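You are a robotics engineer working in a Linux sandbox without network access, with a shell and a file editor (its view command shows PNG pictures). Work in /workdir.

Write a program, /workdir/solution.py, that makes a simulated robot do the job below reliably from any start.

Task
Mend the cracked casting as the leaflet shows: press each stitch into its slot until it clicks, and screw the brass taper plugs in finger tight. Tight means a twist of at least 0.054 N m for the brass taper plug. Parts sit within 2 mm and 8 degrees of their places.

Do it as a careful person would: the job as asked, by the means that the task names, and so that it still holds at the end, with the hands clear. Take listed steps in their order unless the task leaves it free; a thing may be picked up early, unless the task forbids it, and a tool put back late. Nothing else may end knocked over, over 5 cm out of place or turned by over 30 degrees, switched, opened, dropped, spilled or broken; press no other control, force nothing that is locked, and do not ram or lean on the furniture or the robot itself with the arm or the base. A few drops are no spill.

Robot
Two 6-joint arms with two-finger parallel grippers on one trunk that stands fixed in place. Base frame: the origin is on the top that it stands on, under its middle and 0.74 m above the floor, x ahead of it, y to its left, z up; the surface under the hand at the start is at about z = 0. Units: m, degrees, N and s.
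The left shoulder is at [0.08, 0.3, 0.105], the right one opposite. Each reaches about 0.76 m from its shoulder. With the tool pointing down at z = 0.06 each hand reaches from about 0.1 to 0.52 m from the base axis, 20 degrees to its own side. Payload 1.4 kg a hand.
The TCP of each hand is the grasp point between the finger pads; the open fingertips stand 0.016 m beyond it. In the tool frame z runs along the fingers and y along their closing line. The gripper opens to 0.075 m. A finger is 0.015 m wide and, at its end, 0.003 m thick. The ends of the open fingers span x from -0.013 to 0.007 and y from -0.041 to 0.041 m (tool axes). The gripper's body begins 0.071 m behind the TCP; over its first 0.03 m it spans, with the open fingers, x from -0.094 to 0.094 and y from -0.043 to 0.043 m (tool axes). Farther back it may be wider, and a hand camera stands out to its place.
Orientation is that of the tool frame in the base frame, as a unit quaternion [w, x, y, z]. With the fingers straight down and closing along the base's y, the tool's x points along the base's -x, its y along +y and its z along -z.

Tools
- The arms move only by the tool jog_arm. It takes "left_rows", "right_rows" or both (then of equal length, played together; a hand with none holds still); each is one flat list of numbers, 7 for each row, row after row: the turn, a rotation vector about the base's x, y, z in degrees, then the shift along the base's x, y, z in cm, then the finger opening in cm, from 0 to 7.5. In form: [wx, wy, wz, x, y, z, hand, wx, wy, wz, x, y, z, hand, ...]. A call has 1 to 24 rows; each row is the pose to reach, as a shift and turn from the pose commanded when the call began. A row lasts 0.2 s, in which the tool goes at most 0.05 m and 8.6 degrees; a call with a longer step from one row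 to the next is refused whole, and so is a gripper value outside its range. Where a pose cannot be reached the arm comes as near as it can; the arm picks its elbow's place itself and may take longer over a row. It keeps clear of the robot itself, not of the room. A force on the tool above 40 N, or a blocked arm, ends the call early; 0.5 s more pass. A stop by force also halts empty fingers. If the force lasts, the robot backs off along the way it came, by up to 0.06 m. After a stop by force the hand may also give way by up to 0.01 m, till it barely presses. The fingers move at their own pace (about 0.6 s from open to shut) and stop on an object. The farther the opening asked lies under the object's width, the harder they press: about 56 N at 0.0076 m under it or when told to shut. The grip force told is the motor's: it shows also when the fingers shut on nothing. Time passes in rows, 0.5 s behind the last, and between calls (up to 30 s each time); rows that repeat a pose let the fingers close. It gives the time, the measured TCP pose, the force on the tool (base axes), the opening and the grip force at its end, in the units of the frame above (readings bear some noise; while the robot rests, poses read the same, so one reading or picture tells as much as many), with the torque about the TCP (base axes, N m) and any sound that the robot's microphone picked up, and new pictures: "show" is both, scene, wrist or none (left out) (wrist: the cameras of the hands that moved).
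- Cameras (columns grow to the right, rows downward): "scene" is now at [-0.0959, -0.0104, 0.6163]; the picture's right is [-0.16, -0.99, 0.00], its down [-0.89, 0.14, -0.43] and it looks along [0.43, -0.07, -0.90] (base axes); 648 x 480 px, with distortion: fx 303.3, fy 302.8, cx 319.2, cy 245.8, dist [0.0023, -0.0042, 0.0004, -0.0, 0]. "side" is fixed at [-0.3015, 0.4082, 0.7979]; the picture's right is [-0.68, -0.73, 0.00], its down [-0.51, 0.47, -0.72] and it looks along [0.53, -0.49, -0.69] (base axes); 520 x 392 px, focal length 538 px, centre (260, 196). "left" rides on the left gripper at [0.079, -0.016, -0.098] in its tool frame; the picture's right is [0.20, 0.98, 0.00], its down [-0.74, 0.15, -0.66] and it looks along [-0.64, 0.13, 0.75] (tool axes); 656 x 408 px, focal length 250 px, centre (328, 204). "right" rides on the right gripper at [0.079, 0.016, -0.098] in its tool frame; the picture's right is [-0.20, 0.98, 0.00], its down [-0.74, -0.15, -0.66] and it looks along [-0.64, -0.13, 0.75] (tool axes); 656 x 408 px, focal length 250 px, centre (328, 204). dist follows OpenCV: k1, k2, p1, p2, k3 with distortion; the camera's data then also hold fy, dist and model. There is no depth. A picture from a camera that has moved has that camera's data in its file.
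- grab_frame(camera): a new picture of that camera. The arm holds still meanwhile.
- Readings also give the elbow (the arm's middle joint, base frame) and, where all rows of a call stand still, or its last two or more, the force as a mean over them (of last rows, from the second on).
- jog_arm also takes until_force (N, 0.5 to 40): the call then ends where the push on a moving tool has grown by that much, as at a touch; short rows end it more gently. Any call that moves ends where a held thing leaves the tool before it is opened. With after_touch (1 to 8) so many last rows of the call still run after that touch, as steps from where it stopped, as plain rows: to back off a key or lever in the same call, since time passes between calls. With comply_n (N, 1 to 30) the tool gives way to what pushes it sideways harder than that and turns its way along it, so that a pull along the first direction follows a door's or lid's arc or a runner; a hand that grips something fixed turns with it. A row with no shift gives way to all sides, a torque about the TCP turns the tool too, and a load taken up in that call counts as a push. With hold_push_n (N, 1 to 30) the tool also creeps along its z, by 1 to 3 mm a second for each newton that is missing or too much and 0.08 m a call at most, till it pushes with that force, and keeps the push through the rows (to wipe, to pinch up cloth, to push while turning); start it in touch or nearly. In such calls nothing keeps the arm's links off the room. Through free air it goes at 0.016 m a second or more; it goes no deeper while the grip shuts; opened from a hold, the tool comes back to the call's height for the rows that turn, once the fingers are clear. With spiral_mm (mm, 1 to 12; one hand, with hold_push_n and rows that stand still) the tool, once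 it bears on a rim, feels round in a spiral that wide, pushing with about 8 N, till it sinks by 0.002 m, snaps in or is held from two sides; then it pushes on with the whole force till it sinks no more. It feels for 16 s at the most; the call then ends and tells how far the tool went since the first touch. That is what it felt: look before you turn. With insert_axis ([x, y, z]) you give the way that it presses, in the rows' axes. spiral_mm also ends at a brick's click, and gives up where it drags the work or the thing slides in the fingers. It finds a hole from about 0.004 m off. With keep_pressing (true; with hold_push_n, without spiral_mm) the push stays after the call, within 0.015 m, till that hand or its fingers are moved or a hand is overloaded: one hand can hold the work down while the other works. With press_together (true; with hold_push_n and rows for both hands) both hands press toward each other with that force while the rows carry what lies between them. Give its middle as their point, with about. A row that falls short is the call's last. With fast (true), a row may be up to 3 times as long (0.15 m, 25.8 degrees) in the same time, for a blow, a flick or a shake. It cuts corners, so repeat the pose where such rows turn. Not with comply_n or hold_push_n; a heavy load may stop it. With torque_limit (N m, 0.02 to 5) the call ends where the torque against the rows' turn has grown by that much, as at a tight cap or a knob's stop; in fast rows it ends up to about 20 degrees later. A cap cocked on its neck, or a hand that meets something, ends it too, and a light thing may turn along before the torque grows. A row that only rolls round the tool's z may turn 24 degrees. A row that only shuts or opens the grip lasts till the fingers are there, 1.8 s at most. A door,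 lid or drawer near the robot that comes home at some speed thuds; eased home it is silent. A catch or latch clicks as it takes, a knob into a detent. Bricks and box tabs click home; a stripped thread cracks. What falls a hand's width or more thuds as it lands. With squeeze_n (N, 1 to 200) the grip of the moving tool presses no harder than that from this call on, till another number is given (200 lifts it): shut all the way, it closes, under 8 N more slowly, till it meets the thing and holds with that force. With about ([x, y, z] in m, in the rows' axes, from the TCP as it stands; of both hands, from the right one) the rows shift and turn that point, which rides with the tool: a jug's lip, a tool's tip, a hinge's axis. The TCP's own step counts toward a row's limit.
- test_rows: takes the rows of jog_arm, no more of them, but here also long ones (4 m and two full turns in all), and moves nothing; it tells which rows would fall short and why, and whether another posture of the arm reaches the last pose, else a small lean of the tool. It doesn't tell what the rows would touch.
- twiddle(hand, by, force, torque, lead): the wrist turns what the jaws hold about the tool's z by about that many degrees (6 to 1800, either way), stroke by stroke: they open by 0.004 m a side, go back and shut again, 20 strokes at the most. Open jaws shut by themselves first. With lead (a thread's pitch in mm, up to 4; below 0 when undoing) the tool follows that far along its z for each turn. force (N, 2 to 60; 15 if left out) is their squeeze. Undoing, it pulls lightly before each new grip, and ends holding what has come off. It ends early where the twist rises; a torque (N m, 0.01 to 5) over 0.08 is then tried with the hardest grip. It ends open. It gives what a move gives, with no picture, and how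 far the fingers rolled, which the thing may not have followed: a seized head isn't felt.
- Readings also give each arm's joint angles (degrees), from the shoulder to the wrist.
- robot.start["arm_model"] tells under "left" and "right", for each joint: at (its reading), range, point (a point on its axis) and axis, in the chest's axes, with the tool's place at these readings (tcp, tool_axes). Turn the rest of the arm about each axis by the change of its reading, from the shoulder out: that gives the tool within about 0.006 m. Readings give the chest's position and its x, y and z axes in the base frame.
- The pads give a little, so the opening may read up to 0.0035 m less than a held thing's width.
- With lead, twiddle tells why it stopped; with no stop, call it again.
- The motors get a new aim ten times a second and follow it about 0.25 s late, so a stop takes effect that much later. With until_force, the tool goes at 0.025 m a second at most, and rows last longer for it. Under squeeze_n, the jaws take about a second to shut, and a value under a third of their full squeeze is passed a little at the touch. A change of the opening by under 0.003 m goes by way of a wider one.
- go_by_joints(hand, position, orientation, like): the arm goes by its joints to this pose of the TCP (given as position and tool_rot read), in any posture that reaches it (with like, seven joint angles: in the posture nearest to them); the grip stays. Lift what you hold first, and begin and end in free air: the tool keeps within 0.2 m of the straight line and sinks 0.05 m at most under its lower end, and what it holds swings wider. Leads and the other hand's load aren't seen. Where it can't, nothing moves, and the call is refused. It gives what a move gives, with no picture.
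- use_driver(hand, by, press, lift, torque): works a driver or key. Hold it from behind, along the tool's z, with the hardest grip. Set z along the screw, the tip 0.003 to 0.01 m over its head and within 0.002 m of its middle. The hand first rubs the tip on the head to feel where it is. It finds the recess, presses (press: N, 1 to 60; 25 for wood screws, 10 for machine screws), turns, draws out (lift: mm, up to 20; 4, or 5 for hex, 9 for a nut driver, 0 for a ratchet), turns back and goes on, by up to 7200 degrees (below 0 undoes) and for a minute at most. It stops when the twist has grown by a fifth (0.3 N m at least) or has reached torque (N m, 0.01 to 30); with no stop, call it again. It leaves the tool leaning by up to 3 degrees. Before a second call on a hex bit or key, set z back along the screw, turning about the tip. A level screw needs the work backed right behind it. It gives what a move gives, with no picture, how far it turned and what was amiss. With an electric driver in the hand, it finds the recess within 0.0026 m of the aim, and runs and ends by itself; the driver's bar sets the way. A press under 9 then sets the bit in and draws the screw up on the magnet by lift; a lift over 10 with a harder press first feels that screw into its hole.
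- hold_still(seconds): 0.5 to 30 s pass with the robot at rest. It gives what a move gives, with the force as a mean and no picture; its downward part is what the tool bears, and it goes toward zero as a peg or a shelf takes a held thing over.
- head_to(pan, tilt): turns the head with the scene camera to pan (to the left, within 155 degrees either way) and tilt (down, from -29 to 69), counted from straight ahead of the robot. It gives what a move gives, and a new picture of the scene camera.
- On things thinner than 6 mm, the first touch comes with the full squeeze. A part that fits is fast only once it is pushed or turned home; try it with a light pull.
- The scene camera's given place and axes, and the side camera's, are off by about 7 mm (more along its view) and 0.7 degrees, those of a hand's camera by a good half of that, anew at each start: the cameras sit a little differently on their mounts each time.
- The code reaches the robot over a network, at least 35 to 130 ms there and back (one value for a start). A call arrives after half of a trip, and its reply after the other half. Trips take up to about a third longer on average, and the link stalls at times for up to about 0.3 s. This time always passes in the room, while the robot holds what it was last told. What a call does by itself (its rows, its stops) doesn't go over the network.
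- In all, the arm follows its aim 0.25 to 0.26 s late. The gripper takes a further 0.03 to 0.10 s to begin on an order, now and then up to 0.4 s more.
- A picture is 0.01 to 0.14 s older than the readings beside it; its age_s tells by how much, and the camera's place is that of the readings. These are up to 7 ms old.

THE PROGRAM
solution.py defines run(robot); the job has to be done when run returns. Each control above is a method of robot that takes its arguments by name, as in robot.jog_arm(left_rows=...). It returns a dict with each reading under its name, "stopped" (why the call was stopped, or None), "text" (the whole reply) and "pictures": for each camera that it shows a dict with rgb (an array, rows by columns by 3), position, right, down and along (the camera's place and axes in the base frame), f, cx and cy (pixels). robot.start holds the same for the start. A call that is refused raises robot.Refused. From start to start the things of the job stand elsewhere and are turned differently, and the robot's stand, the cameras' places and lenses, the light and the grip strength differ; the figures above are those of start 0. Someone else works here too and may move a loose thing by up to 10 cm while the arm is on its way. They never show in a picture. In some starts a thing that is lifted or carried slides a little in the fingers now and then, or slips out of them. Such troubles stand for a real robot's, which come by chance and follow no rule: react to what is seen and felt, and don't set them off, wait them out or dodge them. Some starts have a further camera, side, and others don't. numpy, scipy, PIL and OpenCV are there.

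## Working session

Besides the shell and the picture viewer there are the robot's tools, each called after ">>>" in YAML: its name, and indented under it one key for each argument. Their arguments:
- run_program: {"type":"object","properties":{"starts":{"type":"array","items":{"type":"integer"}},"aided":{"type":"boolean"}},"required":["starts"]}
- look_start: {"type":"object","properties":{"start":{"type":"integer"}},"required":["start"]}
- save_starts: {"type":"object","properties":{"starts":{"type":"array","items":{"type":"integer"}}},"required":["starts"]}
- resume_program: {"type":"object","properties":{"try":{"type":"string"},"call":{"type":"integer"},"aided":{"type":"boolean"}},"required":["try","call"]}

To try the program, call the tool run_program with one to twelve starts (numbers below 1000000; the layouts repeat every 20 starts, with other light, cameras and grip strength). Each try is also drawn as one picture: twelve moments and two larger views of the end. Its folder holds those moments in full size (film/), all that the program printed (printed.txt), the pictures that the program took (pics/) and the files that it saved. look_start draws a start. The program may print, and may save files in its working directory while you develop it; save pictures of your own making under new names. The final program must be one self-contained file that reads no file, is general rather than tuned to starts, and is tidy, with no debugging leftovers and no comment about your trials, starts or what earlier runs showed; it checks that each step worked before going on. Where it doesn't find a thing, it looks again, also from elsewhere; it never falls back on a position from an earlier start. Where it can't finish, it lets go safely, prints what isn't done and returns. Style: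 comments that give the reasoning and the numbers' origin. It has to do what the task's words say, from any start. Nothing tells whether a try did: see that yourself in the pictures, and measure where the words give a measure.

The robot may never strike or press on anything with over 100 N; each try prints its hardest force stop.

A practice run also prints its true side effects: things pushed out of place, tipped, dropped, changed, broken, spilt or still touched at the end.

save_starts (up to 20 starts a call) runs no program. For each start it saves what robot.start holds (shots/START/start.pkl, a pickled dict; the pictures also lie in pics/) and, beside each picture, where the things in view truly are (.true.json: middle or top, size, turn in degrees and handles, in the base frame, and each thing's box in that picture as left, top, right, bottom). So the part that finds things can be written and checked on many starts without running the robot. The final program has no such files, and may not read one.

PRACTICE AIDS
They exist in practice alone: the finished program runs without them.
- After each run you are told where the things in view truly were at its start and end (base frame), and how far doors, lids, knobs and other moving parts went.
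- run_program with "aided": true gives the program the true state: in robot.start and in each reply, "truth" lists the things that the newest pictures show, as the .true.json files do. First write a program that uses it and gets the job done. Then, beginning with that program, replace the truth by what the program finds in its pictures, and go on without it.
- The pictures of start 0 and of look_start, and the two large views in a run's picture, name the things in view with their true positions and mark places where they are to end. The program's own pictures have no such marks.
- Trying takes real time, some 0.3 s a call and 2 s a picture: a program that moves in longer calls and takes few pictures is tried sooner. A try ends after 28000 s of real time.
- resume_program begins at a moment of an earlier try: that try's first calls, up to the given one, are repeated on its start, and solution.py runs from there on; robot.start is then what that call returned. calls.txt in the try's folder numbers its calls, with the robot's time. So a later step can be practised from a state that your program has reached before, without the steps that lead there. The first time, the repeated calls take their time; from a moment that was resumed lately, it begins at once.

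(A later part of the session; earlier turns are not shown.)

```bash
cd /workdir; cat src/h_scene.py src/i_find.py
```

```text
# ---------------------------------------------------------------- finding the big things

# The leaflet is an A3 sheet that leans back on a stand. Its three dark pictures (mm, from the
# middle of its lower edge: to the left and up the sheet) tell where it is.
LEAFLET_LEAN = 27 * DEG
LEAFLET_PRINT = Solid("dark", [np.insert(np.array(quad), 0, 0, 1) @ rot_y(LEAFLET_LEAN).T * MM for quad in (
    [(-52, 104), (-189, 104), (-189, 26), (-52, 26)], [(102, 55), (86, 116), (-41, 84), (-25, 22)],
    [(204, 192), (194, 232), (111, 210), (122, 170)])], rim=10 * MM)
BLOCK_HEIGHT, TESTER_SIZE = 22 * MM, np.array([0.11, 0.24, 0.11])


def search_mouths(view, casting, span, heights, sigma):
    """The casting's pose from its empty slots and holes, when it is known only roughly."""
    shape = mouths(PLACES)
    tries = sorted((slide(view, shape, nudged(casting, np.r_[0, 0, z * MM, 0, 0, yaw * DEG]), span)
                    for yaw in range(-9, 10, 3) for z in heights), key=lambda found: -found[0])
    fits = [fit_pose([(view, shape)], casting, sigma, (8, 6, 4, 3, 2, 2), frame) for _, frame in tries[:4]]
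    return max(fits, key=lambda fit: fit.matched)


def find_casting(view):
    """Try each green patch within the arms' reach; only the casting has the pattern of mouths."""
    fits = []
    for pixels in blobs(view, "green", 12, 400):
        points = view.on_plane(pixels, CASTING_TOP)
        middle = np.percentile(points, [2, 98], 0).mean(0)
        if 0.1 < middle[0] < 0.6 and abs(middle[1]) < 0.6:
            fits.append(search_mouths(view, pose(middle), 14, [0], spread((20, 20, 0.1), (0.1, 0.1, 5))))
    best = max(fits, key=lambda fit: fit.matched, default=None)
    return best.frame if best and best.matched > 0.5 * len(mouths(PLACES).points) else None


def find_leaflet(view, casting):
    """Boxes for the sheet and for the stand behind it, which lies beyond the casting."""
    tries = [slide(view, LEAFLET_PRINT, pose(casting[:3, 3] * [1, 1, 0] + [0.18, y, 0], rot_z(yaw * DEG)), 40)
             for y in (-0.1, 0, 0.1) for yaw in (-14, -7, 0, 7, 14)]
    score, frame = max((slide(view, LEAFLET_PRINT, frame, 8) for _, frame in tries), key=lambda found: found[0])
    if score < 0.5:
        return None
    frame = fit_pose([(view, LEAFLET_PRINT)], frame, spread((20, 20, 0.1), (0.1, 0.1, 5)), (6, 4, 3, 2)).frame
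    return [box_between(frame @ pose(rotation=rot_y(LEAFLET_LEAN)), [-6 * MM, -0.215, 0], [0.08, 0.215, 0.3]),
            box_between(frame, [-6 * MM, -0.215, 0], [0.2, 0.215, 0.012])]


def find_tester(view):
    """Boxes for the teal tester of the other job and for the chart that stands behind it.

    Seen from above, only its lower edges lie where they seem to lie on the table; all the rest
    seems farther away. So its near corner is the nearest that any of its pixels seems, less a
    margin for the very foot, which lies in shadow.
    """
    mask = cv2.morphologyEx((view.paint("teal") > 0.5).astype(np.uint8), cv2.MORPH_OPEN, np.ones((2, 2)))
    _, labels, stats, _ = cv2.connectedComponentsWithStats(mask)
    boxes = []
    for label in np.flatnonzero(stats[1:, cv2.CC_STAT_AREA] > 800) + 1:
        points = view.on_plane(np.argwhere(labels == label)[:, ::-1], 0)
        right = points[:, 1].min()
        corner = pose([points[points[:, 1] < right + 0.1, 0].min(), right, 0])
        if 0.15 < corner[0, 3] < 0.7 and 0 < right < 0.5:
            boxes += [box_between(corner, [-25 * MM, -15 * MM, 0], TESTER_SIZE + 5 * MM),
                      box_between(corner, [TESTER_SIZE[0], -0.05, 0], [0.3, 0.4, 0.35])]
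    return boxes


CELL = 2 * MM
MAP_X, MAP_Y = np.arange(0.05, 0.6, CELL), np.arange(-0.75, 0.45, CELL)


def top_view(views, paint, heights):
    """A map of the share of views in which each spot has a colour at all these heights, and of their number."""
    spots = grid(MAP_X, MAP_Y, [0]).reshape(len(MAP_X), len(MAP_Y), 3)
    votes, seen = np.zeros(spots.shape[:2]), np.zeros(spots.shape[:2])
    for view in views:
        pixels = [view.project(spots + Z_AXIS * z) for z in heights]
        clear = np.where(view.hidden > 0, 0, 1).astype("f")
        clear[[0, -1]], clear[:, [0, -1]] = 0, 0
        weight = np.min([sample(clear, at) for at in pixels], 0) * (np.abs(view.depth(spots) - 0.23) < 0.19)
        votes += weight * np.min([sample(paint(view), at) for at in pixels], 0)
        seen += weight
    return votes / (seen + 0.01), seen


def find_blocks(views):
    """The wooden blocks: a spot is under one if it shows wood both at its foot and at its top."""
    wood = top_view(views, lambda view: view.paint("wood"), (2 * MM, BLOCK_HEIGHT - 2 * MM))[0]
    mask = cv2.morphologyEx(cv2.blur(wood, (3, 3)), cv2.MORPH_CLOSE, np.ones((3, 3))) > 0.3
    mask = cv2.morphologyEx(mask.astype(np.uint8), cv2.MORPH_OPEN, np.ones((7, 7)))
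    blocks = []
    for contour in cv2.findContours(mask, cv2.RETR_EXTERNAL, cv2.CHAIN_APPROX_SIMPLE)[0]:
        (column, row), (wide, deep), angle = cv2.minAreaRect(contour)
        if wide * deep * CELL ** 2 > 0.05 ** 2:
            frame = pose([MAP_X[0] + row * CELL, MAP_Y[0] + column * CELL, BLOCK_HEIGHT / 2], rot_z(-angle * DEG))
            blocks.append(Box(frame, np.array([(deep + 1) * CELL, (wide + 1) * CELL, BLOCK_HEIGHT]) / 2))
    return blocks


def find_bare_spots(views):
    """Spots on the table, 20 mm apart, with nothing dark or coloured within 30 mm."""
    things, seen = top_view(views, lambda view: np.maximum(view.paint("black"), ramp(view.saturation, 0.25, 0.1)), [3 * MM])
    free = cv2.distanceTransform(((things < 0.5) & (seen > 0.5)).astype(np.uint8), cv2.DIST_L2, 3) * CELL
    spots = grid(MAP_X[::10], MAP_Y[::10], [0])[free[::10, ::10].ravel() > 30 * MM]
    return spots[(spots[:, 0] > 0.14) & (np.abs(spots[:, 1]) < 0.6)]


# ---------------------------------------------------------------- finding the parts

# The heights at which a part's lowest point may rest over a block (in a drilled hole, in a groove,
# on top) and over the casting (in a hole or slot, on top).
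RESTS_ON_BLOCK, RESTS_ON_CASTING = np.array([11, 16, 21]) * MM, np.array([13, 18, 24]) * MM
FOUND = 0.45  # the least score of a part; things that merely look alike stay below 0.4


def upright(frame):
    return frame[2, 2] > cos(25 * DEG)


def support(bench, point):
    """The top of the casting or block under a point, or of the table."""
    under = [box for box in bench.low() if distances(np.r_[point[:2], 10 * MM][None], [box])[0] < 0]
    return max((2 * box.half[2] for box in under), default=0.0)


def shapes_of(bench, kind, frame):
    """An upright stitch is known by its discs; any other also by its bare steel."""
    if kind == "plug":
        sunk = support(bench, frame[:3, 3]) - frame[2, 3] if upright(frame) else 0.0
        return [part_shape(kind, sunk=sunk)]
    return [part_shape(kind)] + [steel_shape(kind)] * (not upright(frame))


def stances(kind, colour, along, toward):
    """The ways in which a part may lie to make a patch of this colour that is longest `along`."""
    turns = along + np.array([-14, 0, 14]) * DEG
    if kind == "plug":
        return [rot_z(0), rot_z(30 * DEG)] + [rot_z(turn + flip) @ rot_x(np.pi / 2)
                                              for turn in turns for flip in (-np.pi / 2, np.pi / 2)]
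    if colour == "steel":
        return [rot_z(turn) @ rot_x(roll) for turn in turns for roll in (-np.pi / 2, np.pi / 2, np.pi)]
    return ([rot_z(along) @ rot_x(roll) for roll in (0, -np.pi / 2, np.pi / 2)]
            + [rot_z(toward + turn * DEG) @ rot_y(np.pi / 2) for turn in (-50, -25, 0, 25, 50)])


def guesses(bench, view, colour, kinds):
    """For each patch of a colour in a view, the few poses of parts that explain it best."""
    kinds = [kind for kind in kinds if COLOUR[kind] == colour or colour == "steel" and kind != "plug"]
    if not kinds:
        return
    for pixels in blobs(view, colour, {"steel": 0, "brass": 2, "yellow": 5}.get(colour, 9), 150 if colour == "steel" else 25):
        flat, centre = view.on_plane(pixels, 10 * MM), pixels.mean(0)
        middle = flat.mean(0)
        spreads, axes = np.linalg.eigh(np.cov(flat[:, :2].T))
        if (norm(middle - view.camera[:3, 3]) > 0.45 or not 0.03 < middle[0] < 0.62 or middle[1] < -0.76
                or spreads[1] > (35 * MM) ** 2 or spreads[0] > (11 * MM) ** 2):
            continue
        top = max(support(bench, view.on_plane(centre, z * MM)) for z in (25, 35, 45))
        rests = [0.0, *(() if top == 0 else RESTS_ON_CASTING if top > BLOCK_HEIGHT else RESTS_ON_BLOCK)]
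        found = []
        for kind, rest in product(kinds, rests):
            shape = steel_shape(kind) if colour == "steel" else part_shape(kind)
            for rotation in stances(kind, colour, heading(axes[:, 1]), heading(view.camera[:3, 3] - middle)):
                frame = pose(rotation=rotation)
                frame = raised(frame, rest - corners(part_box(kind, frame))[:, 2].min())
                seen = carry(frame, np.concatenate(shape.bodies)).mean(0)
                frame = shifted(frame, view.on_plane(centre, seen[2]) - seen)
                under = support(bench, part_box(kind, frame).frame[:3, 3])
                if (rest > 0) == (under > 0) and (rest > under - 3 * MM or upright(frame)):
                    found.append((*slide(view, shape, frame, 4), kind, shape))
        found.sort(key=lambda guess: -guess[0])
        for score, frame, kind, shape in found[:4]:
            if score > max(0.35, found[0][0] - 0.15):
                yield Part(kind, fit_pose([(view, shape)], frame, lying_sigma(frame, 4, 0.3, 12, 0.3), (3, 2)).frame)


def lying_sigma(frame, shift, height, turn, tilt):
    """How well a resting part's pose is known: it may slide and turn about the vertical, but hardly more."""
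    return spread((shift, shift, height), tilt + turn * frame[2, :3] ** 2)


def ribbed(view, kind, frame):
    """From 0 to 1: how plainly the side that faces the camera is striped once for each lobe."""
    along = (np.arange(8 * LOBES[kind]) / 8 + (1 / 8 - LOBES[kind]) / 2) * PITCH
    side = np.sign((view.camera[:3, 3] - frame[:3, 3]) @ frame[:3, 1]) * 4 * MM
    points = grid(along, [side], np.array([5, 8.5, 12]) * MM).reshape(-1, 3, 3)
    level = sample(view.value, view.project(carry(frame, points))).mean(1)
    wave = abs(((level - level.mean()) * np.exp(2j * np.pi * along / PITCH)).mean()) * np.sqrt(2)
    return ramp(wave / (level.std() + 0.02), 0.35, 0.3)


def sights_of(bench, part, views, span):
    """Each view that should show a part, with the shape it shows and how well it does."""
    middle, sights = part.middle(), []
    for view, shape in product(views, shapes_of(bench, part.kind, part.frame)):
        way = view.camera[:3, 3] - middle
        if norm(way) > 0.45 or view.depth(middle) < 0.05 or not shape.faces(view, part.frame):
            continue
        points = carry(part.frame, np.concatenate(shape.bodies)[::5])
        lines = points + np.linspace(0.03, 0.3, 10)[:, None, None] * way
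        unblocked = (distances(lines.reshape(-1, 3), bench.low()) > 0).reshape(10, -1).all(0)
        if (view.shows(view.project(points)) & unblocked).mean() > 0.7:
            score, frame = slide(view, shape, part.frame, span)
            if shape.colour == "steel":
                score *= ribbed(view, part.kind, frame)
            sights.append((score, view, shape))
    return sights


def agreement(sights):
    """The mean score without the worst quarter, for the shape that fits worse; few views are doubted."""
    means = []
    for colour in {shape.colour for _, _, shape in sights}:
        scores = np.sort([score for score, _, shape in sights if shape.colour == colour])
        means.append(scores[len(scores) // 4:].mean())
    views = len({id(view) for _, view, _ in sights})
    return min(means, default=0.0) * views / (views + 0.25)


def overlap(part, other):
    return min(distances(a.middle()[None], [b.box()])[0] for a, b in ((part, other), (other, part))) < 4 * MM


def find_parts(bench, views):
    """The parts, besides the known ones, on which the views agree; each hides its pixels from those after it."""
    parts = []

    def lacking(kind):
        return KIT[kind] > sum(part.kind == kind for part in parts + bench.parts)

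    def ruled_out(part):
        return (any(overlap(part, other) for other in parts + bench.parts)
                or sum(overlap(part, other) for other in bench.missed) > 1)

    views = [view.behind([corners(box) for box in BASE_PLATES + [part.box() for part in bench.parts]]) for view in views]
    for least, colours in ((0.65, [*COLOUR.values()]), (FOUND, [*COLOUR.values(), "steel"])):
        kinds = [kind for kind in KIT if lacking(kind)]
        found = [part for view, colour in product(views, colours) for part in guesses(bench, view, colour, kinds)]
        for part in found:
            part.score = agreement(sights_of(bench, part, views, 3))
        for part in sorted(found, key=lambda part: -part.score):
            if part.score < least or not lacking(part.kind) or ruled_out(part):
                continue
            sights = sights_of(bench, part, views, 3)
            if agreement(sights) > least:
                good = [(view, shape) for score, view, shape in sights if score > 0.5 * part.score]
                part.frame = fit_pose(good, part.frame, resting_sigma(bench, part, 5, 0.15), (4, 3, 2)).frame
                parts.append(part)
                views = [view.behind([corners(part.box())]) for view in views]
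    return parts


def resting_sigma(bench, part, shift, height):
    """A plug that stands in a hole may lean; all else lies flat."""
    in_hole = part.kind == "plug" and support(bench, part.frame[:3, 3]) > part.frame[2, 3] + 1 * MM
    return lying_sigma(part.frame, shift, height, 12, 8 if in_hole else 0.6)
```

```bash
cd /workdir; cat src/j_plan.py src/k_cell.py
```

```text
# ---------------------------------------------------------------- choosing grasps and moves

PAD = np.array([-0.5 * MM, 0, FINGERTIP - 5 * MM])  # the spot of the pads that is laid on a part
TIP_CORNERS = grid([FINGER[0, 1], FINGER_FRONT], [0], [FINGERTIP])
ENTERED = 5.5 * MM  # a stitch is let go this deep in its slot, while the fingertips still clear the casting
BESIDE = {False: np.array([0, -10.5, 0]) * MM, True: np.array([14, 0, 0]) * MM}  # bare top by a slot, by a hole
PITCHES = np.array([0, 15, -15, 30, -30, -35, 40, 48, -45]) * DEG

# The tool's pose and the closing axis are in the part's frame; `low` grasps reach down to the table.
Grasp = namedtuple("Grasp", "tool closing width low cost")
Move = namedtuple("Move", "part hand grasp opening target final")

# How far each finger stays off the part and off everything else: first with room to spare, then barely.
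Ease = namedtuple("Ease", "slack margin")
ROOMY, TIGHT = Ease(8 * MM, 5 * MM), Ease(4.5 * MM, 1.5 * MM)


def up_axis(frame):
    """Which of a part's own axes points most nearly up."""
    axis = np.argmax(np.abs(frame[2, :3]))
    return np.eye(3)[axis] * np.sign(frame[2, axis])


def holds(kind, frame):
    """Where a part can be pinched: closing axis, width, spot, least height of the fingertips, cost."""
    if kind == "plug" and upright(frame):
        return [(rot_z(turn * DEG)[:, 1], HEAD_FLATS, Z_AXIS * 31 * MM, 20 * MM, 0) for turn in (0, 60, 120)]
    if kind == "plug":
        return [(np.cross(up_axis(frame), Z_AXIS), 14 * MM, Z_AXIS * 27 * MM, 1.5 * MM, 0)]
    # Over a neck the pads bear on two lobes, so that the stitch lines up with them.
    lobes = lobe_centres(kind, 13.5 * MM)
    floor = 8.3 * MM if upright(frame) else 1.5 * MM
    return ([(Y_AXIS, 2 * STITCH_RADIUS, neck, floor, abs(neck[0]) / (10 * MM)) for neck in (lobes[1:] + lobes[:-1]) / 2]
            + [(X_AXIS, np.ptp(lobes[:, 0]) + 2 * STITCH_RADIUS, Z_AXIS * 12 * MM, 1.5 * MM, 3 + LOBES[kind] ** 2 / 8),
               (Z_AXIS, STITCH_HEIGHT, Z_AXIS * STITCH_HEIGHT / 2, 1.5 * MM, 2)])


def grasps(kind, frame):
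    """All grasps of a resting part with the fingers closing level, the plainest first."""
    up, found = up_axis(frame), []
    bottom = (corners(part_box(kind, np.eye(4))) @ up).min() + (kind == "plug" and not upright(frame)) * 0.5 * MM
    for (axis, width, spot, floor, cost), sign, pitch in product(holds(kind, frame), (1, -1), PITCHES):
        if abs(axis @ up) < 0.5:
            rotation = np.array([np.cross(up, sign * axis), sign * axis, -up]).T @ rot_y(-pitch)
            tool = pose(spot - rotation @ PAD, rotation)
            height = (carry(tool, TIP_CORNERS) @ up).min() - bottom
            tool = shifted(tool, up * max(0, floor - height))
            found.append(Grasp(tool, axis, width, max(height, floor) < 3 * MM, cost + abs(pitch) / (10 * DEG)))
    return sorted(found, key=lambda grasp: grasp.cost)


def place_frame(bench, index, foot):
    """The frame of a part in its place, with its foot at this height."""
    return bench.casting @ pose(PLACES[index][1] + Z_AXIS * (foot - CASTING_TOP))


def plug_grasp(hole, yaw):
    """The tool's pose when it holds the head of a plug that stands at `hole`."""
    rotation = pointing_down(yaw)
    return pose(hole[:3, 3] + Z_AXIS * 31 * MM - rotation @ PAD, rotation)


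class Planner:
    """Finds the next move that brings a part towards its place: there at once, or to a better spot first."""

    def __init__(self, bench, hands, part, index):
        self.bench, self.hands, self.part, self.kind, self.index = bench, hands, part, part.kind, index
        self.boxes, self.known = bench.boxes(without=part), {}
        self.spots = self.free_spots(part)

    def remember(self, key, compute):
            self.known[key] = compute()

    def free_spots(self, part):
        """Bare spots of the table, roomy ones and those on the way to the casting first."""
        spots = self.bench.bare + Z_AXIS * 5 * MM
        room = distances(spots, self.boxes)
        way = norm(spots - self.bench.casting[:3, 3], axis=1) + norm(spots - part.middle(), axis=1)
        order = np.argsort(0.12 * way - np.minimum(room, 60 * MM))
        return self.bench.bare[[k for k in order if room[k] > 25 * MM]]

    def fits(self, hand, tool, opening, margin):
        """Whether the hand can come straight down to a pose without touching anything."""
        path = [hand.model.readings_for(raised(tool, z)) for z in (0, HOVER / 2, HOVER)]
        return (all(room_to_limits(joints) > 2 * DEG for joints in path)
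                and all(self.bench.room(hand, joints, opening, self.boxes) > margin for joints in path)
                and hand.may_stand(tool))

    def can_pick(self, hand, frame, grasp, ease):
        tool = frame @ grasp.tool
        tried = any(name == hand.name and (np.abs(offset(tool, failed)) < spread(6, 10)).all()
                    for name, failed in self.bench.failed)
        return not tried and self.fits(hand, tool, opening_for(grasp, ease), ease.margin)

    def stroke(self, hand):
        """The yaw at which the longest free clockwise stroke about the plug's hole begins, and its length."""
        holes = [place_frame(self.bench, self.index, foot) for foot in (SEATED_FOOT, CASTING_TOP)]
        out = heading(holes[0][:3, 3] - arm_base(hand.side))
        free = {turn: all(self.fits(hand, plug_grasp(hole, out + turn * DEG), 22 * MM, 4 * MM) for hole in holes)
                for turn in range(-105, 106, 15)}
        for length, middle in product((180, 120, 60), (0, 15, -15, 30, -30, 45, -45, 60, -60, 75, -75)):
            if all(free.get(turn) for turn in range(middle - length // 2, middle + length // 2 + 1, 15)):
                return out + (middle + length / 2) * DEG, length * DEG
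        return None

    def target(self, hand, grasp):
        """Where a part so held stands on its place in the casting, if the hand can bring it there."""
        frame = place_frame(self.bench, self.index, CASTING_TOP)
        if self.kind == "plug":
            stroke = self.remember(hand.name, lambda: self.stroke(hand))
            if stroke and grasp.cost == 0:
                return pose(frame[:3, 3], pointing_down(stroke[0]) @ grasp.tool[:3, :3].T)
        elif grasp.closing[1]:
            options = [frame @ pose(rotation=rot_z(turn)) for turn in (0, np.pi)]
            options = [frame for frame in options if self.fits(hand, raised(frame, -ENTERED) @ grasp.tool, 19 * MM, 2 * MM)]
            return max(options, key=lambda frame: room_to_limits(hand.readings_for(frame @ grasp.tool)), default=None)
        return None

    def direct(self, frame, ease):
        if frame[2, 2] > cos(6 * DEG):
            for grasp, hand in product(grasps(self.kind, frame), self.hands):
                target = self.remember((hand.name, grasp.tool.tobytes()), lambda: self.target(hand, grasp))
                if target is not None and self.can_pick(hand, frame, grasp, ease):
                    return Move(self.part, hand, grasp, opening_for(grasp, ease), target, True)
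        return None

    def settings(self, up, grasp, to_upright):
        """The turns about the closing axis after which a held part can be set down, with the lean it then has.

        A stitch rights itself from a lean of up to 30 degrees, a plug from hardly any.
        """
        side = np.cross(up, grasp.closing)
        for new_up, lean in product((up, side, -side), (0,) if self.kind == "plug" else (0, 10, -10)):
            if new_up[2] > 0.9 or not to_upright and new_up[2] > -0.9 and (new_up is up or self.kind == "short"):
                rest = np.array([np.cross(grasp.closing, new_up), grasp.closing, new_up])
                leaning = on_table(self.kind, rot_y(lean * DEG) @ rest)
                fingers, body = (carry(leaning @ grasp.tool, points)[:, 2].min() for points in hand_points(0))
                if fingers > 1.2 * MM and body > 4 * MM:
                    yield on_table(self.kind, rest), leaning

    def set_down(self, hand, grasp, opening, settings, good, count):
        """The first spot and yaw at which the hand can set the part down so that it rests in a good pose."""
        reach = norm(self.spots[:, :2] - arm_base(hand.side)[:2], axis=1)
        spots = self.spots[(reach > 0.17) & (reach < 0.4)]
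        for (rest, leaning), spot, yaw in product(settings, spread_out(spots, count), range(0, 360, 30)):
            frame = pose(spot, rot_z(yaw * DEG))
            room = distances(corners(part_box(self.kind, frame @ rest)), self.boxes).min()
            if room > 15 * MM and self.fits(hand, frame @ leaning @ grasp.tool, opening, 6 * MM) and good(frame @ rest):
                return frame @ leaning
        return None

    def relay(self, frame, ease, depth):
        """A move to the table after which `depth` more are enough; with 0, any that leaves the part upright."""
        def good(rest):
            key = depth, (rest.round(4) + 0.0).tobytes()
            return depth == 0 or self.remember(
                key, lambda: self.direct(rest, ROOMY) if depth == 1 else self.relay(rest, ROOMY, 1))

        tried = 0
        for grasp, hand in product(grasps(self.kind, frame), self.hands):
            settings = list(self.settings(up_axis(frame), grasp, depth == 1))
            if settings and tried < 12 and self.can_pick(hand, frame, grasp, ease):
                opening, tried = opening_for(grasp, ease), tried + 1
                target = self.set_down(hand, grasp, opening, settings, good, 4 if depth == 2 else 12)
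                if target is not None:
                    return Move(self.part, hand, grasp, opening, target, False)
        return None


def next_move(bench, hands, index):
    """The easiest move towards filling a place, with any part of its kind."""
    planners = [Planner(bench, hands, part, index) for part in bench.loose(PLACES[index][0])]
    for depth, ease, planner in product(range(3), (ROOMY, TIGHT), planners):
        move = planner.relay(planner.part.frame, ease, depth) if depth else planner.direct(planner.part.frame, ease)
        if move:
            return move
    return None


def move_aside(bench, hands, parts):
    """A move that takes one of these parts to a free spot of the table."""
    moves = (Planner(bench, hands, part, None).relay(part.frame, ease, 0) for ease, part in product((ROOMY, TIGHT), parts))
    return next(filter(None, moves), None)


def opening_for(grasp, ease):
    return min(grasp.width + 2 * ease.slack, WIDE_OPEN)


def on_table(kind, rotation):
    """A part so turned, with its middle over the origin and its lowest corner on the table."""
    box = corners(part_box(kind, pose(rotation=rotation)))
    return pose(-np.r_[box.mean(0)[:2], box[:, 2].min()], rotation)


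def at_rest(kind, frame):
    """The pose in which a part comes to rest on the table when it is let go with a slight lean."""
    level = rot(np.cross(frame[:3, :3] @ up_axis(frame), Z_AXIS)) @ frame[:3, :3]
    return shifted(on_table(kind, level), part_box(kind, frame).frame[:3, 3] * [1, 1, 0])


def spread_out(spots, count):
    """The first few spots that are at least 40 mm apart."""
    kept = []
    for spot in spots:
        if len(kept) < count and all(norm(spot - other) > 40 * MM for other in kept):
            kept.append(spot)
    return kept


# ---------------------------------------------------------------- getting about and looking around

CRUISE = 62 * MM  # above a plug that stands on a block or on the casting
Held = namedtuple("Held", "part frame move")  # the frame is the part's pose in the tool frame


class Cell:
    """Both arms and what they know of the bench. One arm works while the other is parked."""

    def __init__(self, robot):
        self.robot, self.bench = robot, Bench()
        self.hands, self.working = [Hand(robot, "right"), Hand(robot, "left")], None

    def load(self, hand, joints):
        """Points on what the hand carries."""
        if hand.held is None:
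            return np.zeros((0, 3))
        return corners(part_box(hand.held.part.kind, hand.model.tool(joints) @ hand.held.frame))

    def lowest(self, hand, joints):
        points = carry(hand.model.tool(joints), np.concatenate(hand_points(hand.gap)))
        return np.r_[points, self.load(hand, joints)][:, 2].min()

    def lifted(self, hand, joints, height):
        """Leaning the upper arm back lifts the hand, and never leaves the arm's reach."""
        while self.lowest(hand, joints) < height and joints[1] > -70 * DEG:
            joints = joints - np.eye(6)[1] * 1.5 * DEG
        return joints

    def route(self, hand, goal):
        """Up, across and down, at the least height that clears all; if need be by way of a roomy posture."""
        start = solve_joints(hand.aim, hand.side)
        tall = self.bench.tall + [part.box() for part in self.bench.loose() if part.middle()[2] > 22 * MM
                                  and not (hand.held and hand.held.part is part)]

        def room(joints):
            return self.bench.room(hand, joints, hand.gap, tall)

        margin = min(12 * MM, room(start) - 2 * MM, room(goal) - 2 * MM)
        roomy = np.r_[(start[0] + goal[0]) / 2, PARKED[1:]]
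        for middle, height in product(([], [roomy]), CRUISE + np.array([0, 20, 45, 75, 110]) * MM):
            corners_ = [self.lifted(hand, joints, height) for joints in [start, *middle, goal]]
            across = [step for a, b in zip(corners_, corners_[1:]) for step in in_steps(a, b, 3 * DEG)]
            path = in_steps(start, corners_[0], 3 * DEG) + across + in_steps(corners_[-1], goal, 3 * DEG)
            if (all(self.lowest(hand, joints) > CRUISE - 4 * MM for joints in across)
                    and all(room(joints) > margin for joints in path) and hand.may_pass(path)):
                return corners_ + [goal]
        raise Trouble("no free way")

    def park(self):
        if self.working:
            self.working.anchor()
            self.working.follow(self.route(self.working, PARKED))
            self.working = None

    def travel(self, hand, tool):
        if self.working is not hand:
            self.park()
            self.working = hand
        hand.anchor()
        hand.follow(self.route(hand, hand.readings_for(tool)))

    def find_big_things(self):
        """Get the arms out of the way, and find the casting and the tall things with the head's camera."""
        for hand in self.hands:
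            hand.follow([hand.joints - np.eye(6)[1] * 10 * DEG, PARKED])
        casting = leaflet = None
        for pan, tilt in ((-15, 58), (0, 52), (-30, 52), (15, 62)):
            view = self.head_view(pan, tilt)
            casting = find_casting(view)
            leaflet = casting is not None and find_leaflet(view, casting)
            if leaflet:
                break
        if not leaflet:
            raise Trouble("the casting and its leaflet were not found")
        self.bench = Bench(casting, leaflet + find_tester(self.head_view(20, 58)))

    def head_view(self, pan, tilt):
        picture = self.robot.head_to(pan=pan, tilt=tilt)["pictures"]["scene"]
        return View(picture, camera_pose(picture))

    def sight_casting(self, hand, view):
        """Correct the arm's model, and with it the view's camera, by where the casting appears."""
        bench, tool = self.bench, hand.where()
        placed = bench.placed()
        bodies = [corners(part.box()) for part in bench.parts if part.kind == "plug"
                  and not (hand.held and hand.held.part is part)]
        clear = hand.past_finger(view, hand.side).behind(bodies + [self.load(hand, hand.joints)])
        shift, turn = hand.model.uncertainty()
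        if not placed and (shift > 4 * MM or turn > 1.2 * DEG):
            fit = search_mouths(clear, bench.casting, 60, range(-20, 21, 10), spread(30, 5))
        else:
            empty = [place for k, place in enumerate(PLACES) if k not in [part.place for part in placed]]
            shapes = [mouths(empty)] if empty else []
            shapes += [part_shape(part.kind, PLACES[part.place][1] - Z_AXIS * SLOT_DEPTH)
                       for part in placed if part.kind != "plug"]
            fit = fit_pose([(clear, shape) for shape in shapes], bench.casting, spread(10, 3), (8, 5, 3, 2, 2))
        seen = fit.matched > max(40, 0.5 * fit.in_sight)
        if seen:
            hand.model.learn(inv(tool) @ fit.frame, bench.casting, fit.weight)
            view.camera = hand.where() @ hand.mount
        note("casting", hand.name, fit.matched, fit.in_sight, offset(hand.where(), tool) / spread(1, 1))  # DEV
        return seen

    def vantage(self, hand, tool):
        """Whether a pose is good for looking from: well within reach, and far from everything."""
        if not hand.reaches(tool, 4 * DEG):
            return False
        joints = hand.readings_for(tool)
        room = self.bench.room(hand, joints, hand.gap, self.bench.tall)
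        return room > 15 * MM + hand.model.uncertainty()[0] and hand.may_stand(tool)

    def calibrate(self, hand):
        """Learn an arm's errors by looking at the casting with the wrist turned in many ways."""
        centre, base = self.bench.casting[:3, 3], arm_base(hand.side)
        sightings, camera_known = 0, False
        for turn, pitch, roll, aside in ((0, 0, 0, 0), (40, -10, 8, 0.06), (90, 10, 0, 0.07), (-45, 0, -8, -0.05),
                                         (-100, 15, 0, -0.04), (-20, 15, 6, 0.05), (20, -15, -6, -0.05)):
            rotation = pointing_down(heading(centre - base) + turn * DEG, pitch * DEG, roll * DEG)
            across = np.cross(Z_AXIS, centre - base) / norm(centre - base) * aside
            tools = (pose((centre + (base - centre) * share + across) * [1, 1, 0] + Z_AXIS * 0.105, rotation)
                     for share in np.arange(0, 0.7, 0.05))
            tool = next((tool for tool in tools if self.vantage(hand, tool)), None)
            if tool is None or not in_sight(tool @ hand.mount, centre[None], 0.5)[0]:
                continue
            self.travel(hand, tool)
            camera_known = camera_known or hand.find_own_camera()
            hand.grip(10 * MM)
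            sightings += camera_known and self.sight_casting(hand, hand.look())
        if sightings < 2:
            raise Trouble(f"the {hand.name} hand's camera did not find the casting")

    def lookouts(self, spots):
        """Poses to look from, and for each which spots it shows from which of six directions."""
        options = []
        for hand, azimuth, radius, turn in product(self.hands, range(-75, 91, 15), (0.22, 0.3, 0.38), range(-105, 106, 35)):
            out = -hand.side * azimuth * DEG
            place = arm_base(hand.side) + rot_z(out)[:, 0] * radius
            tool = pose([*place[:2], 0.1], pointing_down(out + turn * DEG, -10 * DEG))
            if 0.15 < place[0] and place[1] < 0.3 and hand.reaches(tool, 4 * DEG):
                camera = tool @ hand.mount
                direction = np.round(heading((camera[:3, 3] - spots).T) / (60 * DEG)) % 6
                shown = in_sight(camera, spots, 0.34) & ~behind_fingers(carry(inv(tool), spots), hand.mount)
                options.append((hand, tool, shown[:, None] & (direction[:, None] == np.arange(6))))
        return options

    def look_around(self, near=None):
        """Yield views of the bench, each time the one that shows most of what has been seen least."""
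        spots = grid(np.arange(0.06, 0.56, 0.03), np.arange(-0.75, 0.42, 0.03), [0])
        likely = (np.abs(spots[:, 0] - 0.29) < 0.2) & (np.abs(spots[:, 1] + 0.18) < 0.5)
        wanted = np.ones((len(spots), 6)) * (0.05 + likely)[:, None]
        if near is not None:
            wanted *= (1 + 200 * np.exp(-(norm(spots - near, axis=1) / 0.12) ** 2))[:, None]
        options = self.lookouts(spots)

        def worth(option):
            hand, tool, shown = option
            way = np.abs(hand.readings_for(tool) - hand.joints).max() if hand is self.working else 600 * DEG
            return (wanted * shown).sum() / (1 + way / (400 * DEG))

        while options:
            hand, tool, shown = options.pop(int(np.argmax([worth(option) for option in options])))
            if self.vantage(hand, tool):
                self.travel(hand, tool)
                view = hand.look()
                self.sight_casting(hand, view)
                wanted[shown.any(1)] *= 0.45
                wanted[shown] *= 0.2
                yield hand.past_finger(view, hand.side).behind([corners(box) for box in self.bench.tall])


def in_sight(camera, points, farthest):
    """Which points a hand's camera has well within its picture (656 x 408 px at 250 px focal length)."""
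    local = carry(inv(camera), points)
    return (np.abs(local[:, :2]) < local[:, 2:] * [1.15, 0.72]).all(1) & (norm(local, axis=1) < farthest)


def behind_fingers(points, mount):
    """Which points, in the tool frame, the nearly shut fingers hide: a wedge behind their front face."""
    eye = mount[:3, 3]
    front = eye + (points - eye) * (eye[0] - FINGER_FRONT) / np.maximum(eye[0] - points[:, :1], 1e-6)
    return (front[:, 2] < FINGERTIP + 3 * MM) & (np.abs(front[:, 1]) < 12 * MM + 0.3 * (FINGERTIP - front[:, 2]))
```

```bash
cd /workdir; cat src/l_job.py x_dev.py
```

```text
# ---------------------------------------------------------------- the job

TWIST = 0.15  # N m: well above the 0.054 asked for, and below the 0.28 at which the pads roll over the hex
FINGER_TIGHT = 25  # N of squeeze


class Job(Cell):

    # ---- finding parts

    def survey(self, near=None):
        """Look around until the whole kit is accounted for; the first time, map the bench as well."""
        bench, views = self.bench, []
        known = bench.parts
        for view in self.look_around(near):
            views.append(view)
            if len(views) >= (12 if near is None else 4) and len(views) % 4 == 0:
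                if near is None:
                    bench.blocks, bench.bare = find_blocks(views), find_bare_spots(views)
                bench.parts = [part for part in known if part.place is not None or not gone(bench, part, views)]
                bench.parts += find_parts(bench, views)
                note("survey", len(views), [(p.kind, round(p.score, 2)) for p in bench.loose()])  # DEV
                if len(bench.parts) == len(PLACES) or len(views) >= 32:
                    return

    def refind(self, hand, part):
        """From just above a part, find exactly where it lies; False if not where or how it was thought to."""
        view = hand.look()
        self.sight_casting(hand, view)
        view = view.behind([corners(other.box()) for other in self.bench.parts if other is not part
                            and other.kind == part.kind])
        frames = [part.frame]
        if part.kind == "plug" and not upright(part.frame):
            box = part.box().frame
            frames.append(pose(box[:3, 3], rot_z(np.pi) @ box[:3, :3]) @ pose(-Z_AXIS * PLUG_LENGTH / 2))
        shapes, found = shapes_of(self.bench, part.kind, part.frame), []
        for frame in frames:
            start = max((slide(view, shape, frame, 16) for shape in shapes), key=lambda found: found[0])[1]
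            fit = fit_pose([(view, shape) for shape in shapes], frame, resting_sigma(self.bench, part, 8, 1.5), start=start)
            found.append((max(slide(view, shape, fit.frame, 1)[0] for shape in shapes), fit.frame))
        score, frame = max(found, key=lambda found: found[0])
        note("refind", part.kind, "%.2f" % score, offset(frame, part.frame) / spread(1, 1), fit.matched, fit.in_sight, true_of(frame, part))  # DEV
        if score < FOUND:
            self.bench.missed.append(copy.copy(part))
            raise Trouble(f"the {part.kind} part is not where it was")
        same = (np.abs(offset(frame, part.frame)) < spread(12, (20, 20, 35))).all()
        part.frame = frame
        return same

    def watch(self, hand, sigma, span=3):
        """Look at the casting and at the held part, and learn how that sits in the fingers."""
        held, view = hand.held, hand.look()
        if hand.gap < 4 * MM:
            raise Trouble("the part has slipped out")
        self.sight_casting(hand, view)
        frame = hand.where() @ held.frame
        if sigma is None:
            frame, sigma = raised(frame, CASTING_TOP - frame[2, 3]), spread((3, 3, 0.15), (0.5, 1, 1.5))
        shape = part_shape(held.part.kind)
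        if shape.faces(view, frame):
            score, start = slide(view, shape, frame, span)
            fit = fit_pose([(view, shape)], frame, sigma, (3, 2, 2), start)
            note("watch", "%.2f" % score, fit.matched, fit.in_sight, offset(fit.frame, hand.where() @ held.frame) / spread(1, 1), pv(DOWN4 @ inv(hand.where()) @ fit.frame), true_of(fit.frame, held.part))  # DEV
            if fit.matched > 0.5 * fit.in_sight:
                frame = fit.frame
        hand.held = held._replace(frame=inv(hand.where()) @ frame)
        return frame

    # ---- taking and setting down

    def pick(self, move):
        """Grasp a part and lift it; False if it has to be planned for anew."""
        part, hand, grasp = move.part, move.hand, move.grasp
        self.travel(hand, raised(part.frame @ grasp.tool, HOVER))
        hand.grip(move.opening)
        if not self.refind(hand, part):
            return False
        tool = part.frame @ grasp.tool
        self.bench.failed.append((hand.name, tool))
        hand.settle(raised(tool, HOVER - 8 * MM))
        if hand.touch(raised(tool, -6 * MM * grasp.low)):
            if not grasp.low or hand.goal[2, 3] > tool[2, 3] + 3 * MM:
                raise Trouble("the fingers met something on the way down")
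            tool = raised(hand.goal, 1.2 * MM)
            part.frame = tool @ inv(grasp.tool)
        hand.settle(tool)
        hand.grip(0, squeeze_n=200)
        note("gripped", hand.gap / MM, true_of(part.frame, part))  # DEV
        if not grasp.width - 4.5 * MM < hand.gap < grasp.width + 3 * MM:
            hand.grip(move.opening)
            raise Trouble("the fingers did not close on the part")
        hand.held = Held(part, inv(grasp.tool) if upright(part.frame) else inv(hand.where()) @ part.frame, move)
        hand.line(shifted(hand.goal, part.frame[:3, :3] @ up_axis(part.frame) * HOVER), 6 * MM)
        self.bench.failed.pop()
        return True

    def put_down(self, hand, target):
        held = hand.held
        self.travel(hand, raised(target @ inv(held.frame), HOVER))
        self.watch(hand, spread(2, 1), 10)
        tool = target @ inv(hand.held.frame)
        if not hand.touch(raised(tool, -12 * MM)) or hand.goal[2, 3] > tool[2, 3] + 10 * MM:
            raise Trouble("the table was not where it should be")
        held.part.frame = at_rest(held.part.kind, hand.where() @ hand.held.frame)
        self.release(hand, held.move.opening)
        hand.rise(HOVER)

    def release(self, hand, opening):
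        hand.held = None
        hand.grip(opening)

    # ---- putting a part into its place

    def insert(self, hand, target):
        """Enter the held part. A single picture leaves its height vague, so it is first stood beside its place."""
        plug = hand.held.part.kind == "plug"
        beside = shifted(target, self.bench.casting[:3, :3] @ BESIDE[plug])
        self.travel(hand, raised(beside @ inv(hand.held.frame), HOVER))
        for aside in np.array([(0, 0, 0), (0, 0, 0), (1, 0, 0), (-1, 0, 0), (0, 1, 0), (0, -1, 0)]) * MM:
            self.watch(hand, spread(2, (0.5, 1, 1.5)), 12)
            hand.settle(raised(beside, 8 * MM) @ inv(hand.held.frame))
            if not hand.touch(raised(hand.goal, -18 * MM)):
                raise Trouble("the casting was not where it should be")
            self.watch(hand, None, 8)
            hand.rise(3 * MM)
            above = shifted(target, aside + Z_AXIS * 2.5 * MM)
            for _ in range(3):
                hand.settle(above @ inv(hand.held.frame))
                miss = offset(self.watch(hand, spread((1.5, 1.5, 0.15), (0.3, 0.5, 1))), above)
                note("miss", miss / spread(1, 1))  # DEV
                if norm(miss[:2]) < 0.5 * MM and abs(miss[5]) < 0.7 * DEG:
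                    break
            tool = shifted(target, aside) @ inv(hand.held.frame)
            tips = carry(tool, TIP_CORNERS)[:, 2].min() - CASTING_TOP
            hand.touch(raised(tool, -min(ENTERED, tips - 1.5 * MM)), step=1.5 * MM)
            depth = CASTING_TOP - self.watch(hand, spread((1, 1, 0.1), 0.3))[2, 3]
            note("depth", depth / MM, "tips", tips / MM)  # DEV
            if depth > (0.7 if plug else 2.5) * MM:
                return
            hand.rise(depth + 10 * MM)
        raise Trouble("the part does not go in")

    def press(self, hand, index):
        """Let go of a stitch that has entered, and press on its middle until it clicks."""
        part, heard = hand.held.part, len(hand.sounds)
        tool = hand.goal
        self.release(hand, 19 * MM)
        part.frame, part.place = place_frame(self.bench, index, CASTING_TOP - SLOT_DEPTH), index
        tips = TIP_CORNERS @ tool[:3, :3].T
        tip = tips[tips[:, 2] < tips[:, 2].min() + 1 * MM].mean(0)
        tool = pose(carry(part.frame, Z_AXIS * STITCH_HEIGHT) - tip, tool[:3, :3])
        hand.rise(18 * MM)
        hand.grip(0)
        self.sight_casting(hand, hand.look())
        for force in (14, 24, 34):
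            hand.settle(raised(tool, 6 * MM))
            hand.touch(raised(tool, -15 * MM), force, 1.5 * MM)
            note("pressed", force, offset(hand.where(), tool) / spread(1, 1))  # DEV
            if any("snap" in sound or "click" in sound for sound in hand.sounds[heard:]):
                hand.rise(HOVER)
                return
        raise Trouble("the stitch did not click")

    def twist(self, hand, hole, angle, push=0.0):
        """Turn the hand clockwise about the hole, sinking with the thread; returns how far it got."""
        start = hand.goal
        tools = [raised(hole @ pose(rotation=rot_z(-turn)) @ inv(hole) @ start, -push - THREAD_PITCH * turn / (2 * np.pi))
                 for turn in np.linspace(0, angle, round(angle / (7.5 * DEG)) + 1)[1:]]
        hand.goal = tools[-1]
        if hand.jog([hand.aim_at(tool) for tool in tools], per_call=24, torque_limit=TWIST):
            return angle
        if "torque" not in str(hand.reply["stopped"]):
            raise Trouble("the hand was held up")
        return (heading(start[:3, 0]) - heading(hand.goal[:3, 0]) + 20 * DEG) % (2 * np.pi) - 20 * DEG

    def plug_foot(self, hand, index, foot):
        """The height of the foot of a plug that stands in its hole between the open fingers."""
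        view, frame = hand.look(), place_frame(self.bench, index, foot)
        self.sight_casting(hand, view)
        frame[:3, :3] = rot_z(heading(hand.where()[:3, 0]))
        tries = [(*slide(view, part_shape("plug", sunk=CASTING_TOP - z), pose([*frame[:2, 3], z], frame[:3, :3]), 1), z)
                 for z in np.arange(12, 25) * MM]
        score, frame, foot = max(tries, key=lambda found: found[0])
        fit = fit_pose([(view, part_shape("plug", sunk=CASTING_TOP - foot))], pose([*frame[:2, 3], foot], frame[:3, :3]),
                       spread((0.3, 0.3, 2), (0.3, 0.3, 15)))
        note("foot", "%.2f" % score, foot / MM, fit.frame[2, 3] / MM, fit.matched, fit.in_sight, true_of(fit.frame, Part("plug", frame)))  # DEV
        if score < FOUND:
            raise Trouble("the plug does not stand in its hole")
        return fit.frame[2, 3]

    def screw(self, hand, index):
        """Screw a plug that has entered home, stroke by stroke, until the twist stops two strokes running."""
        part = hand.held.part
        yaw, length = Planner(self.bench, self.hands, part, index).stroke(hand)
        foot, stops = CASTING_TOP - 1.5 * MM, 0
        turned = self.twist(hand, place_frame(self.bench, index, foot), length, push=1.5 * MM)
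        part.place = index
        for stroke in range(round(10 * 2 * np.pi / length)):
            self.release(hand, 22 * MM)
            foot -= THREAD_PITCH * turned / (2 * np.pi)
            part.frame = place_frame(self.bench, index, foot)
            note("stroke", stroke, turned / DEG, foot / MM)  # DEV
            if stops or stroke % 3 == 0:
                foot = self.plug_foot(hand, index, foot)
            if stops >= 2 and foot < SEATED_FOOT + 1.2 * MM:
                hand.rise(HOVER)
                return
            hole = place_frame(self.bench, index, foot)
            tool = plug_grasp(hole, yaw)
            back = np.linspace(heading(-hand.goal[:3, 0]), yaw, 2)
            back[0] = yaw - (yaw - back[0] + 20 * DEG) % (2 * np.pi) + 20 * DEG
            aims = [hand.aim_at(plug_grasp(hole, turn)) for turn in np.linspace(*back, int((back[1] - back[0]) / (18 * DEG)) + 2)[1:]]
            hand.goal = tool
            if not hand.jog(aims, fast=True):
                raise Trouble("the hand was held up")
            hand.settle(tool)
            hand.grip(0, squeeze_n=FINGER_TIGHT)
            if hand.gap < 8 * MM:
                raise Trouble("the plug does not stand in its hole")
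            turned = self.twist(hand, hole, length)
            stops = stops + 1 if turned < length else 0
        raise Trouble("the plug does not come tight")

    # ---- the whole

    def choose(self, index):
        """What lies on the casting goes first, then a part for this place, else what hems such a part in."""
        bench, kind = self.bench, PLACES[index][0]
        in_the_way = [part for part in bench.loose() if support(bench, part.middle()) > BLOCK_HEIGHT]
        neighbours = [part for part in bench.loose() if any(
            other is not part and distances(corners(part.box()), [other.box()]).min() < 35 * MM for other in bench.loose(kind))]
        return (move_aside(bench, self.hands, in_the_way) or next_move(bench, self.hands, index)
                or move_aside(bench, self.hands, neighbours))

    def fill(self, index):
        kind, spot = PLACES[index][0], place_frame(self.bench, index, 0)[:3, 3]
        for _ in range(12):
            move = self.choose(index)
            if move is None:
                if not self.bench.loose(kind) or not self.bench.failed:
                    raise Trouble(f"no {kind} part was found that a hand can take")
                self.bench.failed.clear()
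                continue
            note("MOVE", index, move.part.kind, move.hand.name, move.final, move.opening / MM, vec(move.part.frame @ move.grasp.tool), vec(move.target @ move.grasp.tool))  # DEV
            try:
                if not self.pick(move):
                    continue
                if not move.final:
                    self.put_down(move.hand, move.target)
                    continue
                self.insert(move.hand, move.target)
                (self.screw if kind == "plug" else self.press)(move.hand, index)
                return
            except Trouble as trouble:
                print(f"Place {index + 1}: {trouble}; trying again.")
                note("TROUBLE", trouble)  # DEV
                self.let_go()
                self.bench.parts.remove(move.part)
                self.survey(near=move.hand.where()[:3, 3] * [1, 1, 0])
        raise Trouble("twelve moves were not enough")

    def let_go(self):
        """Get the working hand free and empty: what it holds goes back to where it came from."""
        hand = self.working
        if hand is None:
            return
        if hand.held is None or hand.gap < 4 * MM:
            self.release(hand, max(hand.gap + 8 * MM, 19 * MM))
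        hand.goal = hand.where()
        hand.rise(HOVER)
        if hand.held:
            self.put_down(hand, hand.held.part.frame)


def gone(bench, part, views):
    """Whether views that should show a part do not."""
    sights = sights_of(bench, part, views, 8)
    return len(sights) >= 2 and max(score for score, _, _ in sights) < FOUND


def run(robot):
    job, done = Job(robot), 0
    try:
        job.find_big_things()
        for hand in job.hands:
            job.calibrate(hand)
        job.survey()
        while done < len(PLACES):
            job.fill(done)
            done += 1
    except (Trouble, robot.Refused) as trouble:
        print(f"Stopped: {trouble}.")
    try:
        if done < len(PLACES):
            job.let_go()
        job.park()
    except (Trouble, robot.Refused) as trouble:
        print(f"The hand could not be taken clear: {trouble}.")
    left = [f"{kind} (place {k + 1})" for k, (kind, _) in enumerate(PLACES) if k >= done]
    print("Not done: " + ", ".join(left) if left else "All five stitches clicked home, and all five plugs are tight.")
# ---- dev
import pickle,os,time
np.set_printoptions(precision=1,suppress=True,linewidth=200)
NOTES=[]
def note(*a):
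    s=' '.join(('%.1f'%x if isinstance(x,(float,np.floating)) else str(x)) for x in a)
    with open('notes.txt','a') as f: f.write('%5.0f %s\n'%(CLOCK[0],s))
CLOCK=[0];TRUTH={}
_take=Hand.take
def take(self,reply):
    CLOCK[0]=reply['time_s']
    if reply.get('truth'): TRUTH['now']=reply['truth']
    if reply.get('stopped') or reply.get('heard'): note('   reply',reply.get('stopped'),reply.get('heard'))
    return _take(self,reply)
Hand.take=take
def vec(T): return np.r_[T[:3,3]/MM,rotvec(T[:3,:3]@DOWN)/DEG]
def pv(T): return np.r_[T[:3,3]/MM,rotvec(T[:3,:3])/DEG]
PICS=[]
_pic=Hand.picture
def picture(self):
    p=_pic(self);PICS.append(dict(pic={k:v for k,v in p.items()},tool=self.where(),mount=self.mount,gap=self.gap,side=self.side,truth=self.reply.get('truth'),t=CLOCK[0]));return p
Hand.picture=picture
def plain(o):
    if isinstance(o,Box): return ('Box',o.frame,o.half)
    if isinstance(o,(list,tuple)): return [plain(x) for x in o]
    return o
DOWN4=pose(rotation=DOWN)
NAME={'long':'long stitch','medium':'medium stitch','short':'short stitch','plug':'brass taper plug'}
def true_of(frame,part):
    c=part_box(part.kind,frame).frame[:3,3]
    L=[t for t in TRUTH.get('now',[]) if t['name']==NAME[part.kind]]
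    s='| me %s'%(c/MM)
    if not L: return s
    t=min(L,key=lambda t:norm(t['centre']-c))
    return s+' true %s y%d t%d'%(np.array(t['centre'])/MM,t['yaw'],t['tilt'])
def dump(job,name):
    rb=job.robot;job.robot=None;R=[h.reply for h in job.hands]
    for h in job.hands: h.robot=None;h.reply={k:v for k,v in h.reply.items() if k!='pictures'}
    import copyreg
    def enc(o):
        if isinstance(o,(Box,Held,Move,Grasp)): return ('@nt',type(o).__name__,[enc(x) for x in o])
        if isinstance(o,(Job,Hand,ArmModel,Bench,Part)):
            if id(o) in seen: return ('@ref',id(o))
            seen.add(id(o));return ('@obj',type(o).__name__,id(o),{k:enc(v) for k,v in o.__dict__.items()})
        if isinstance(o,list): return [enc(x) for x in o]
        return o
    seen=set();pickle.dump((CALLS[0],enc(job)),open(name,'wb'));note('DUMP',name,'call',CALLS[0])
    job.robot=rb
    for h,r in zip(job.hands,R): h.robot=rb;h.reply=r
def undump(name,robot):
    seen={}
    def dec(o):
        if isinstance(o,list): return [dec(x) for x in o]
        if isinstance(o,tuple) and o and isinstance(o[0],str):
            if o[0]=='@nt': return globals()[o[1]](*[dec(x) for x in o[2]])
            if o[0]=='@ref': return seen[o[1]]
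            if o[0]=='@obj':
                x=seen[o[2]]=object.__new__(globals()[o[1]]);x.__dict__.update({k:dec(v) for k,v in o[3].items()});return x
        return o
    n,d=pickle.load(open(name,'rb'));job=dec(d);job.robot=robot;CALLS[0]=n
    for h in job.hands: h.robot=robot
    return job
CALLS=[0]
class Counted:
    def __init__(s,r): s.r=r
    def __getattr__(s,k):
        a=getattr(s.r,k)
        if k in('start','Refused'): return a
        def f(**kw):
            CALLS[0]+=1;return a(**kw)
        return f
_fill=Job.fill
def fill(self,index):
    dump(self,'fill%d.pkl'%index);return _fill(self,index)
Job.fill=fill
_run=run
def run(robot):
    try: _run(Counted(robot))
    finally:
        pickle.dump([{k:v for k,v in d.items() if k!='pic'}|{'pic':{k:v for k,v in d['pic'].items() if k!='rgb'}} for d in PICS],open('pics.pkl','wb'))
```

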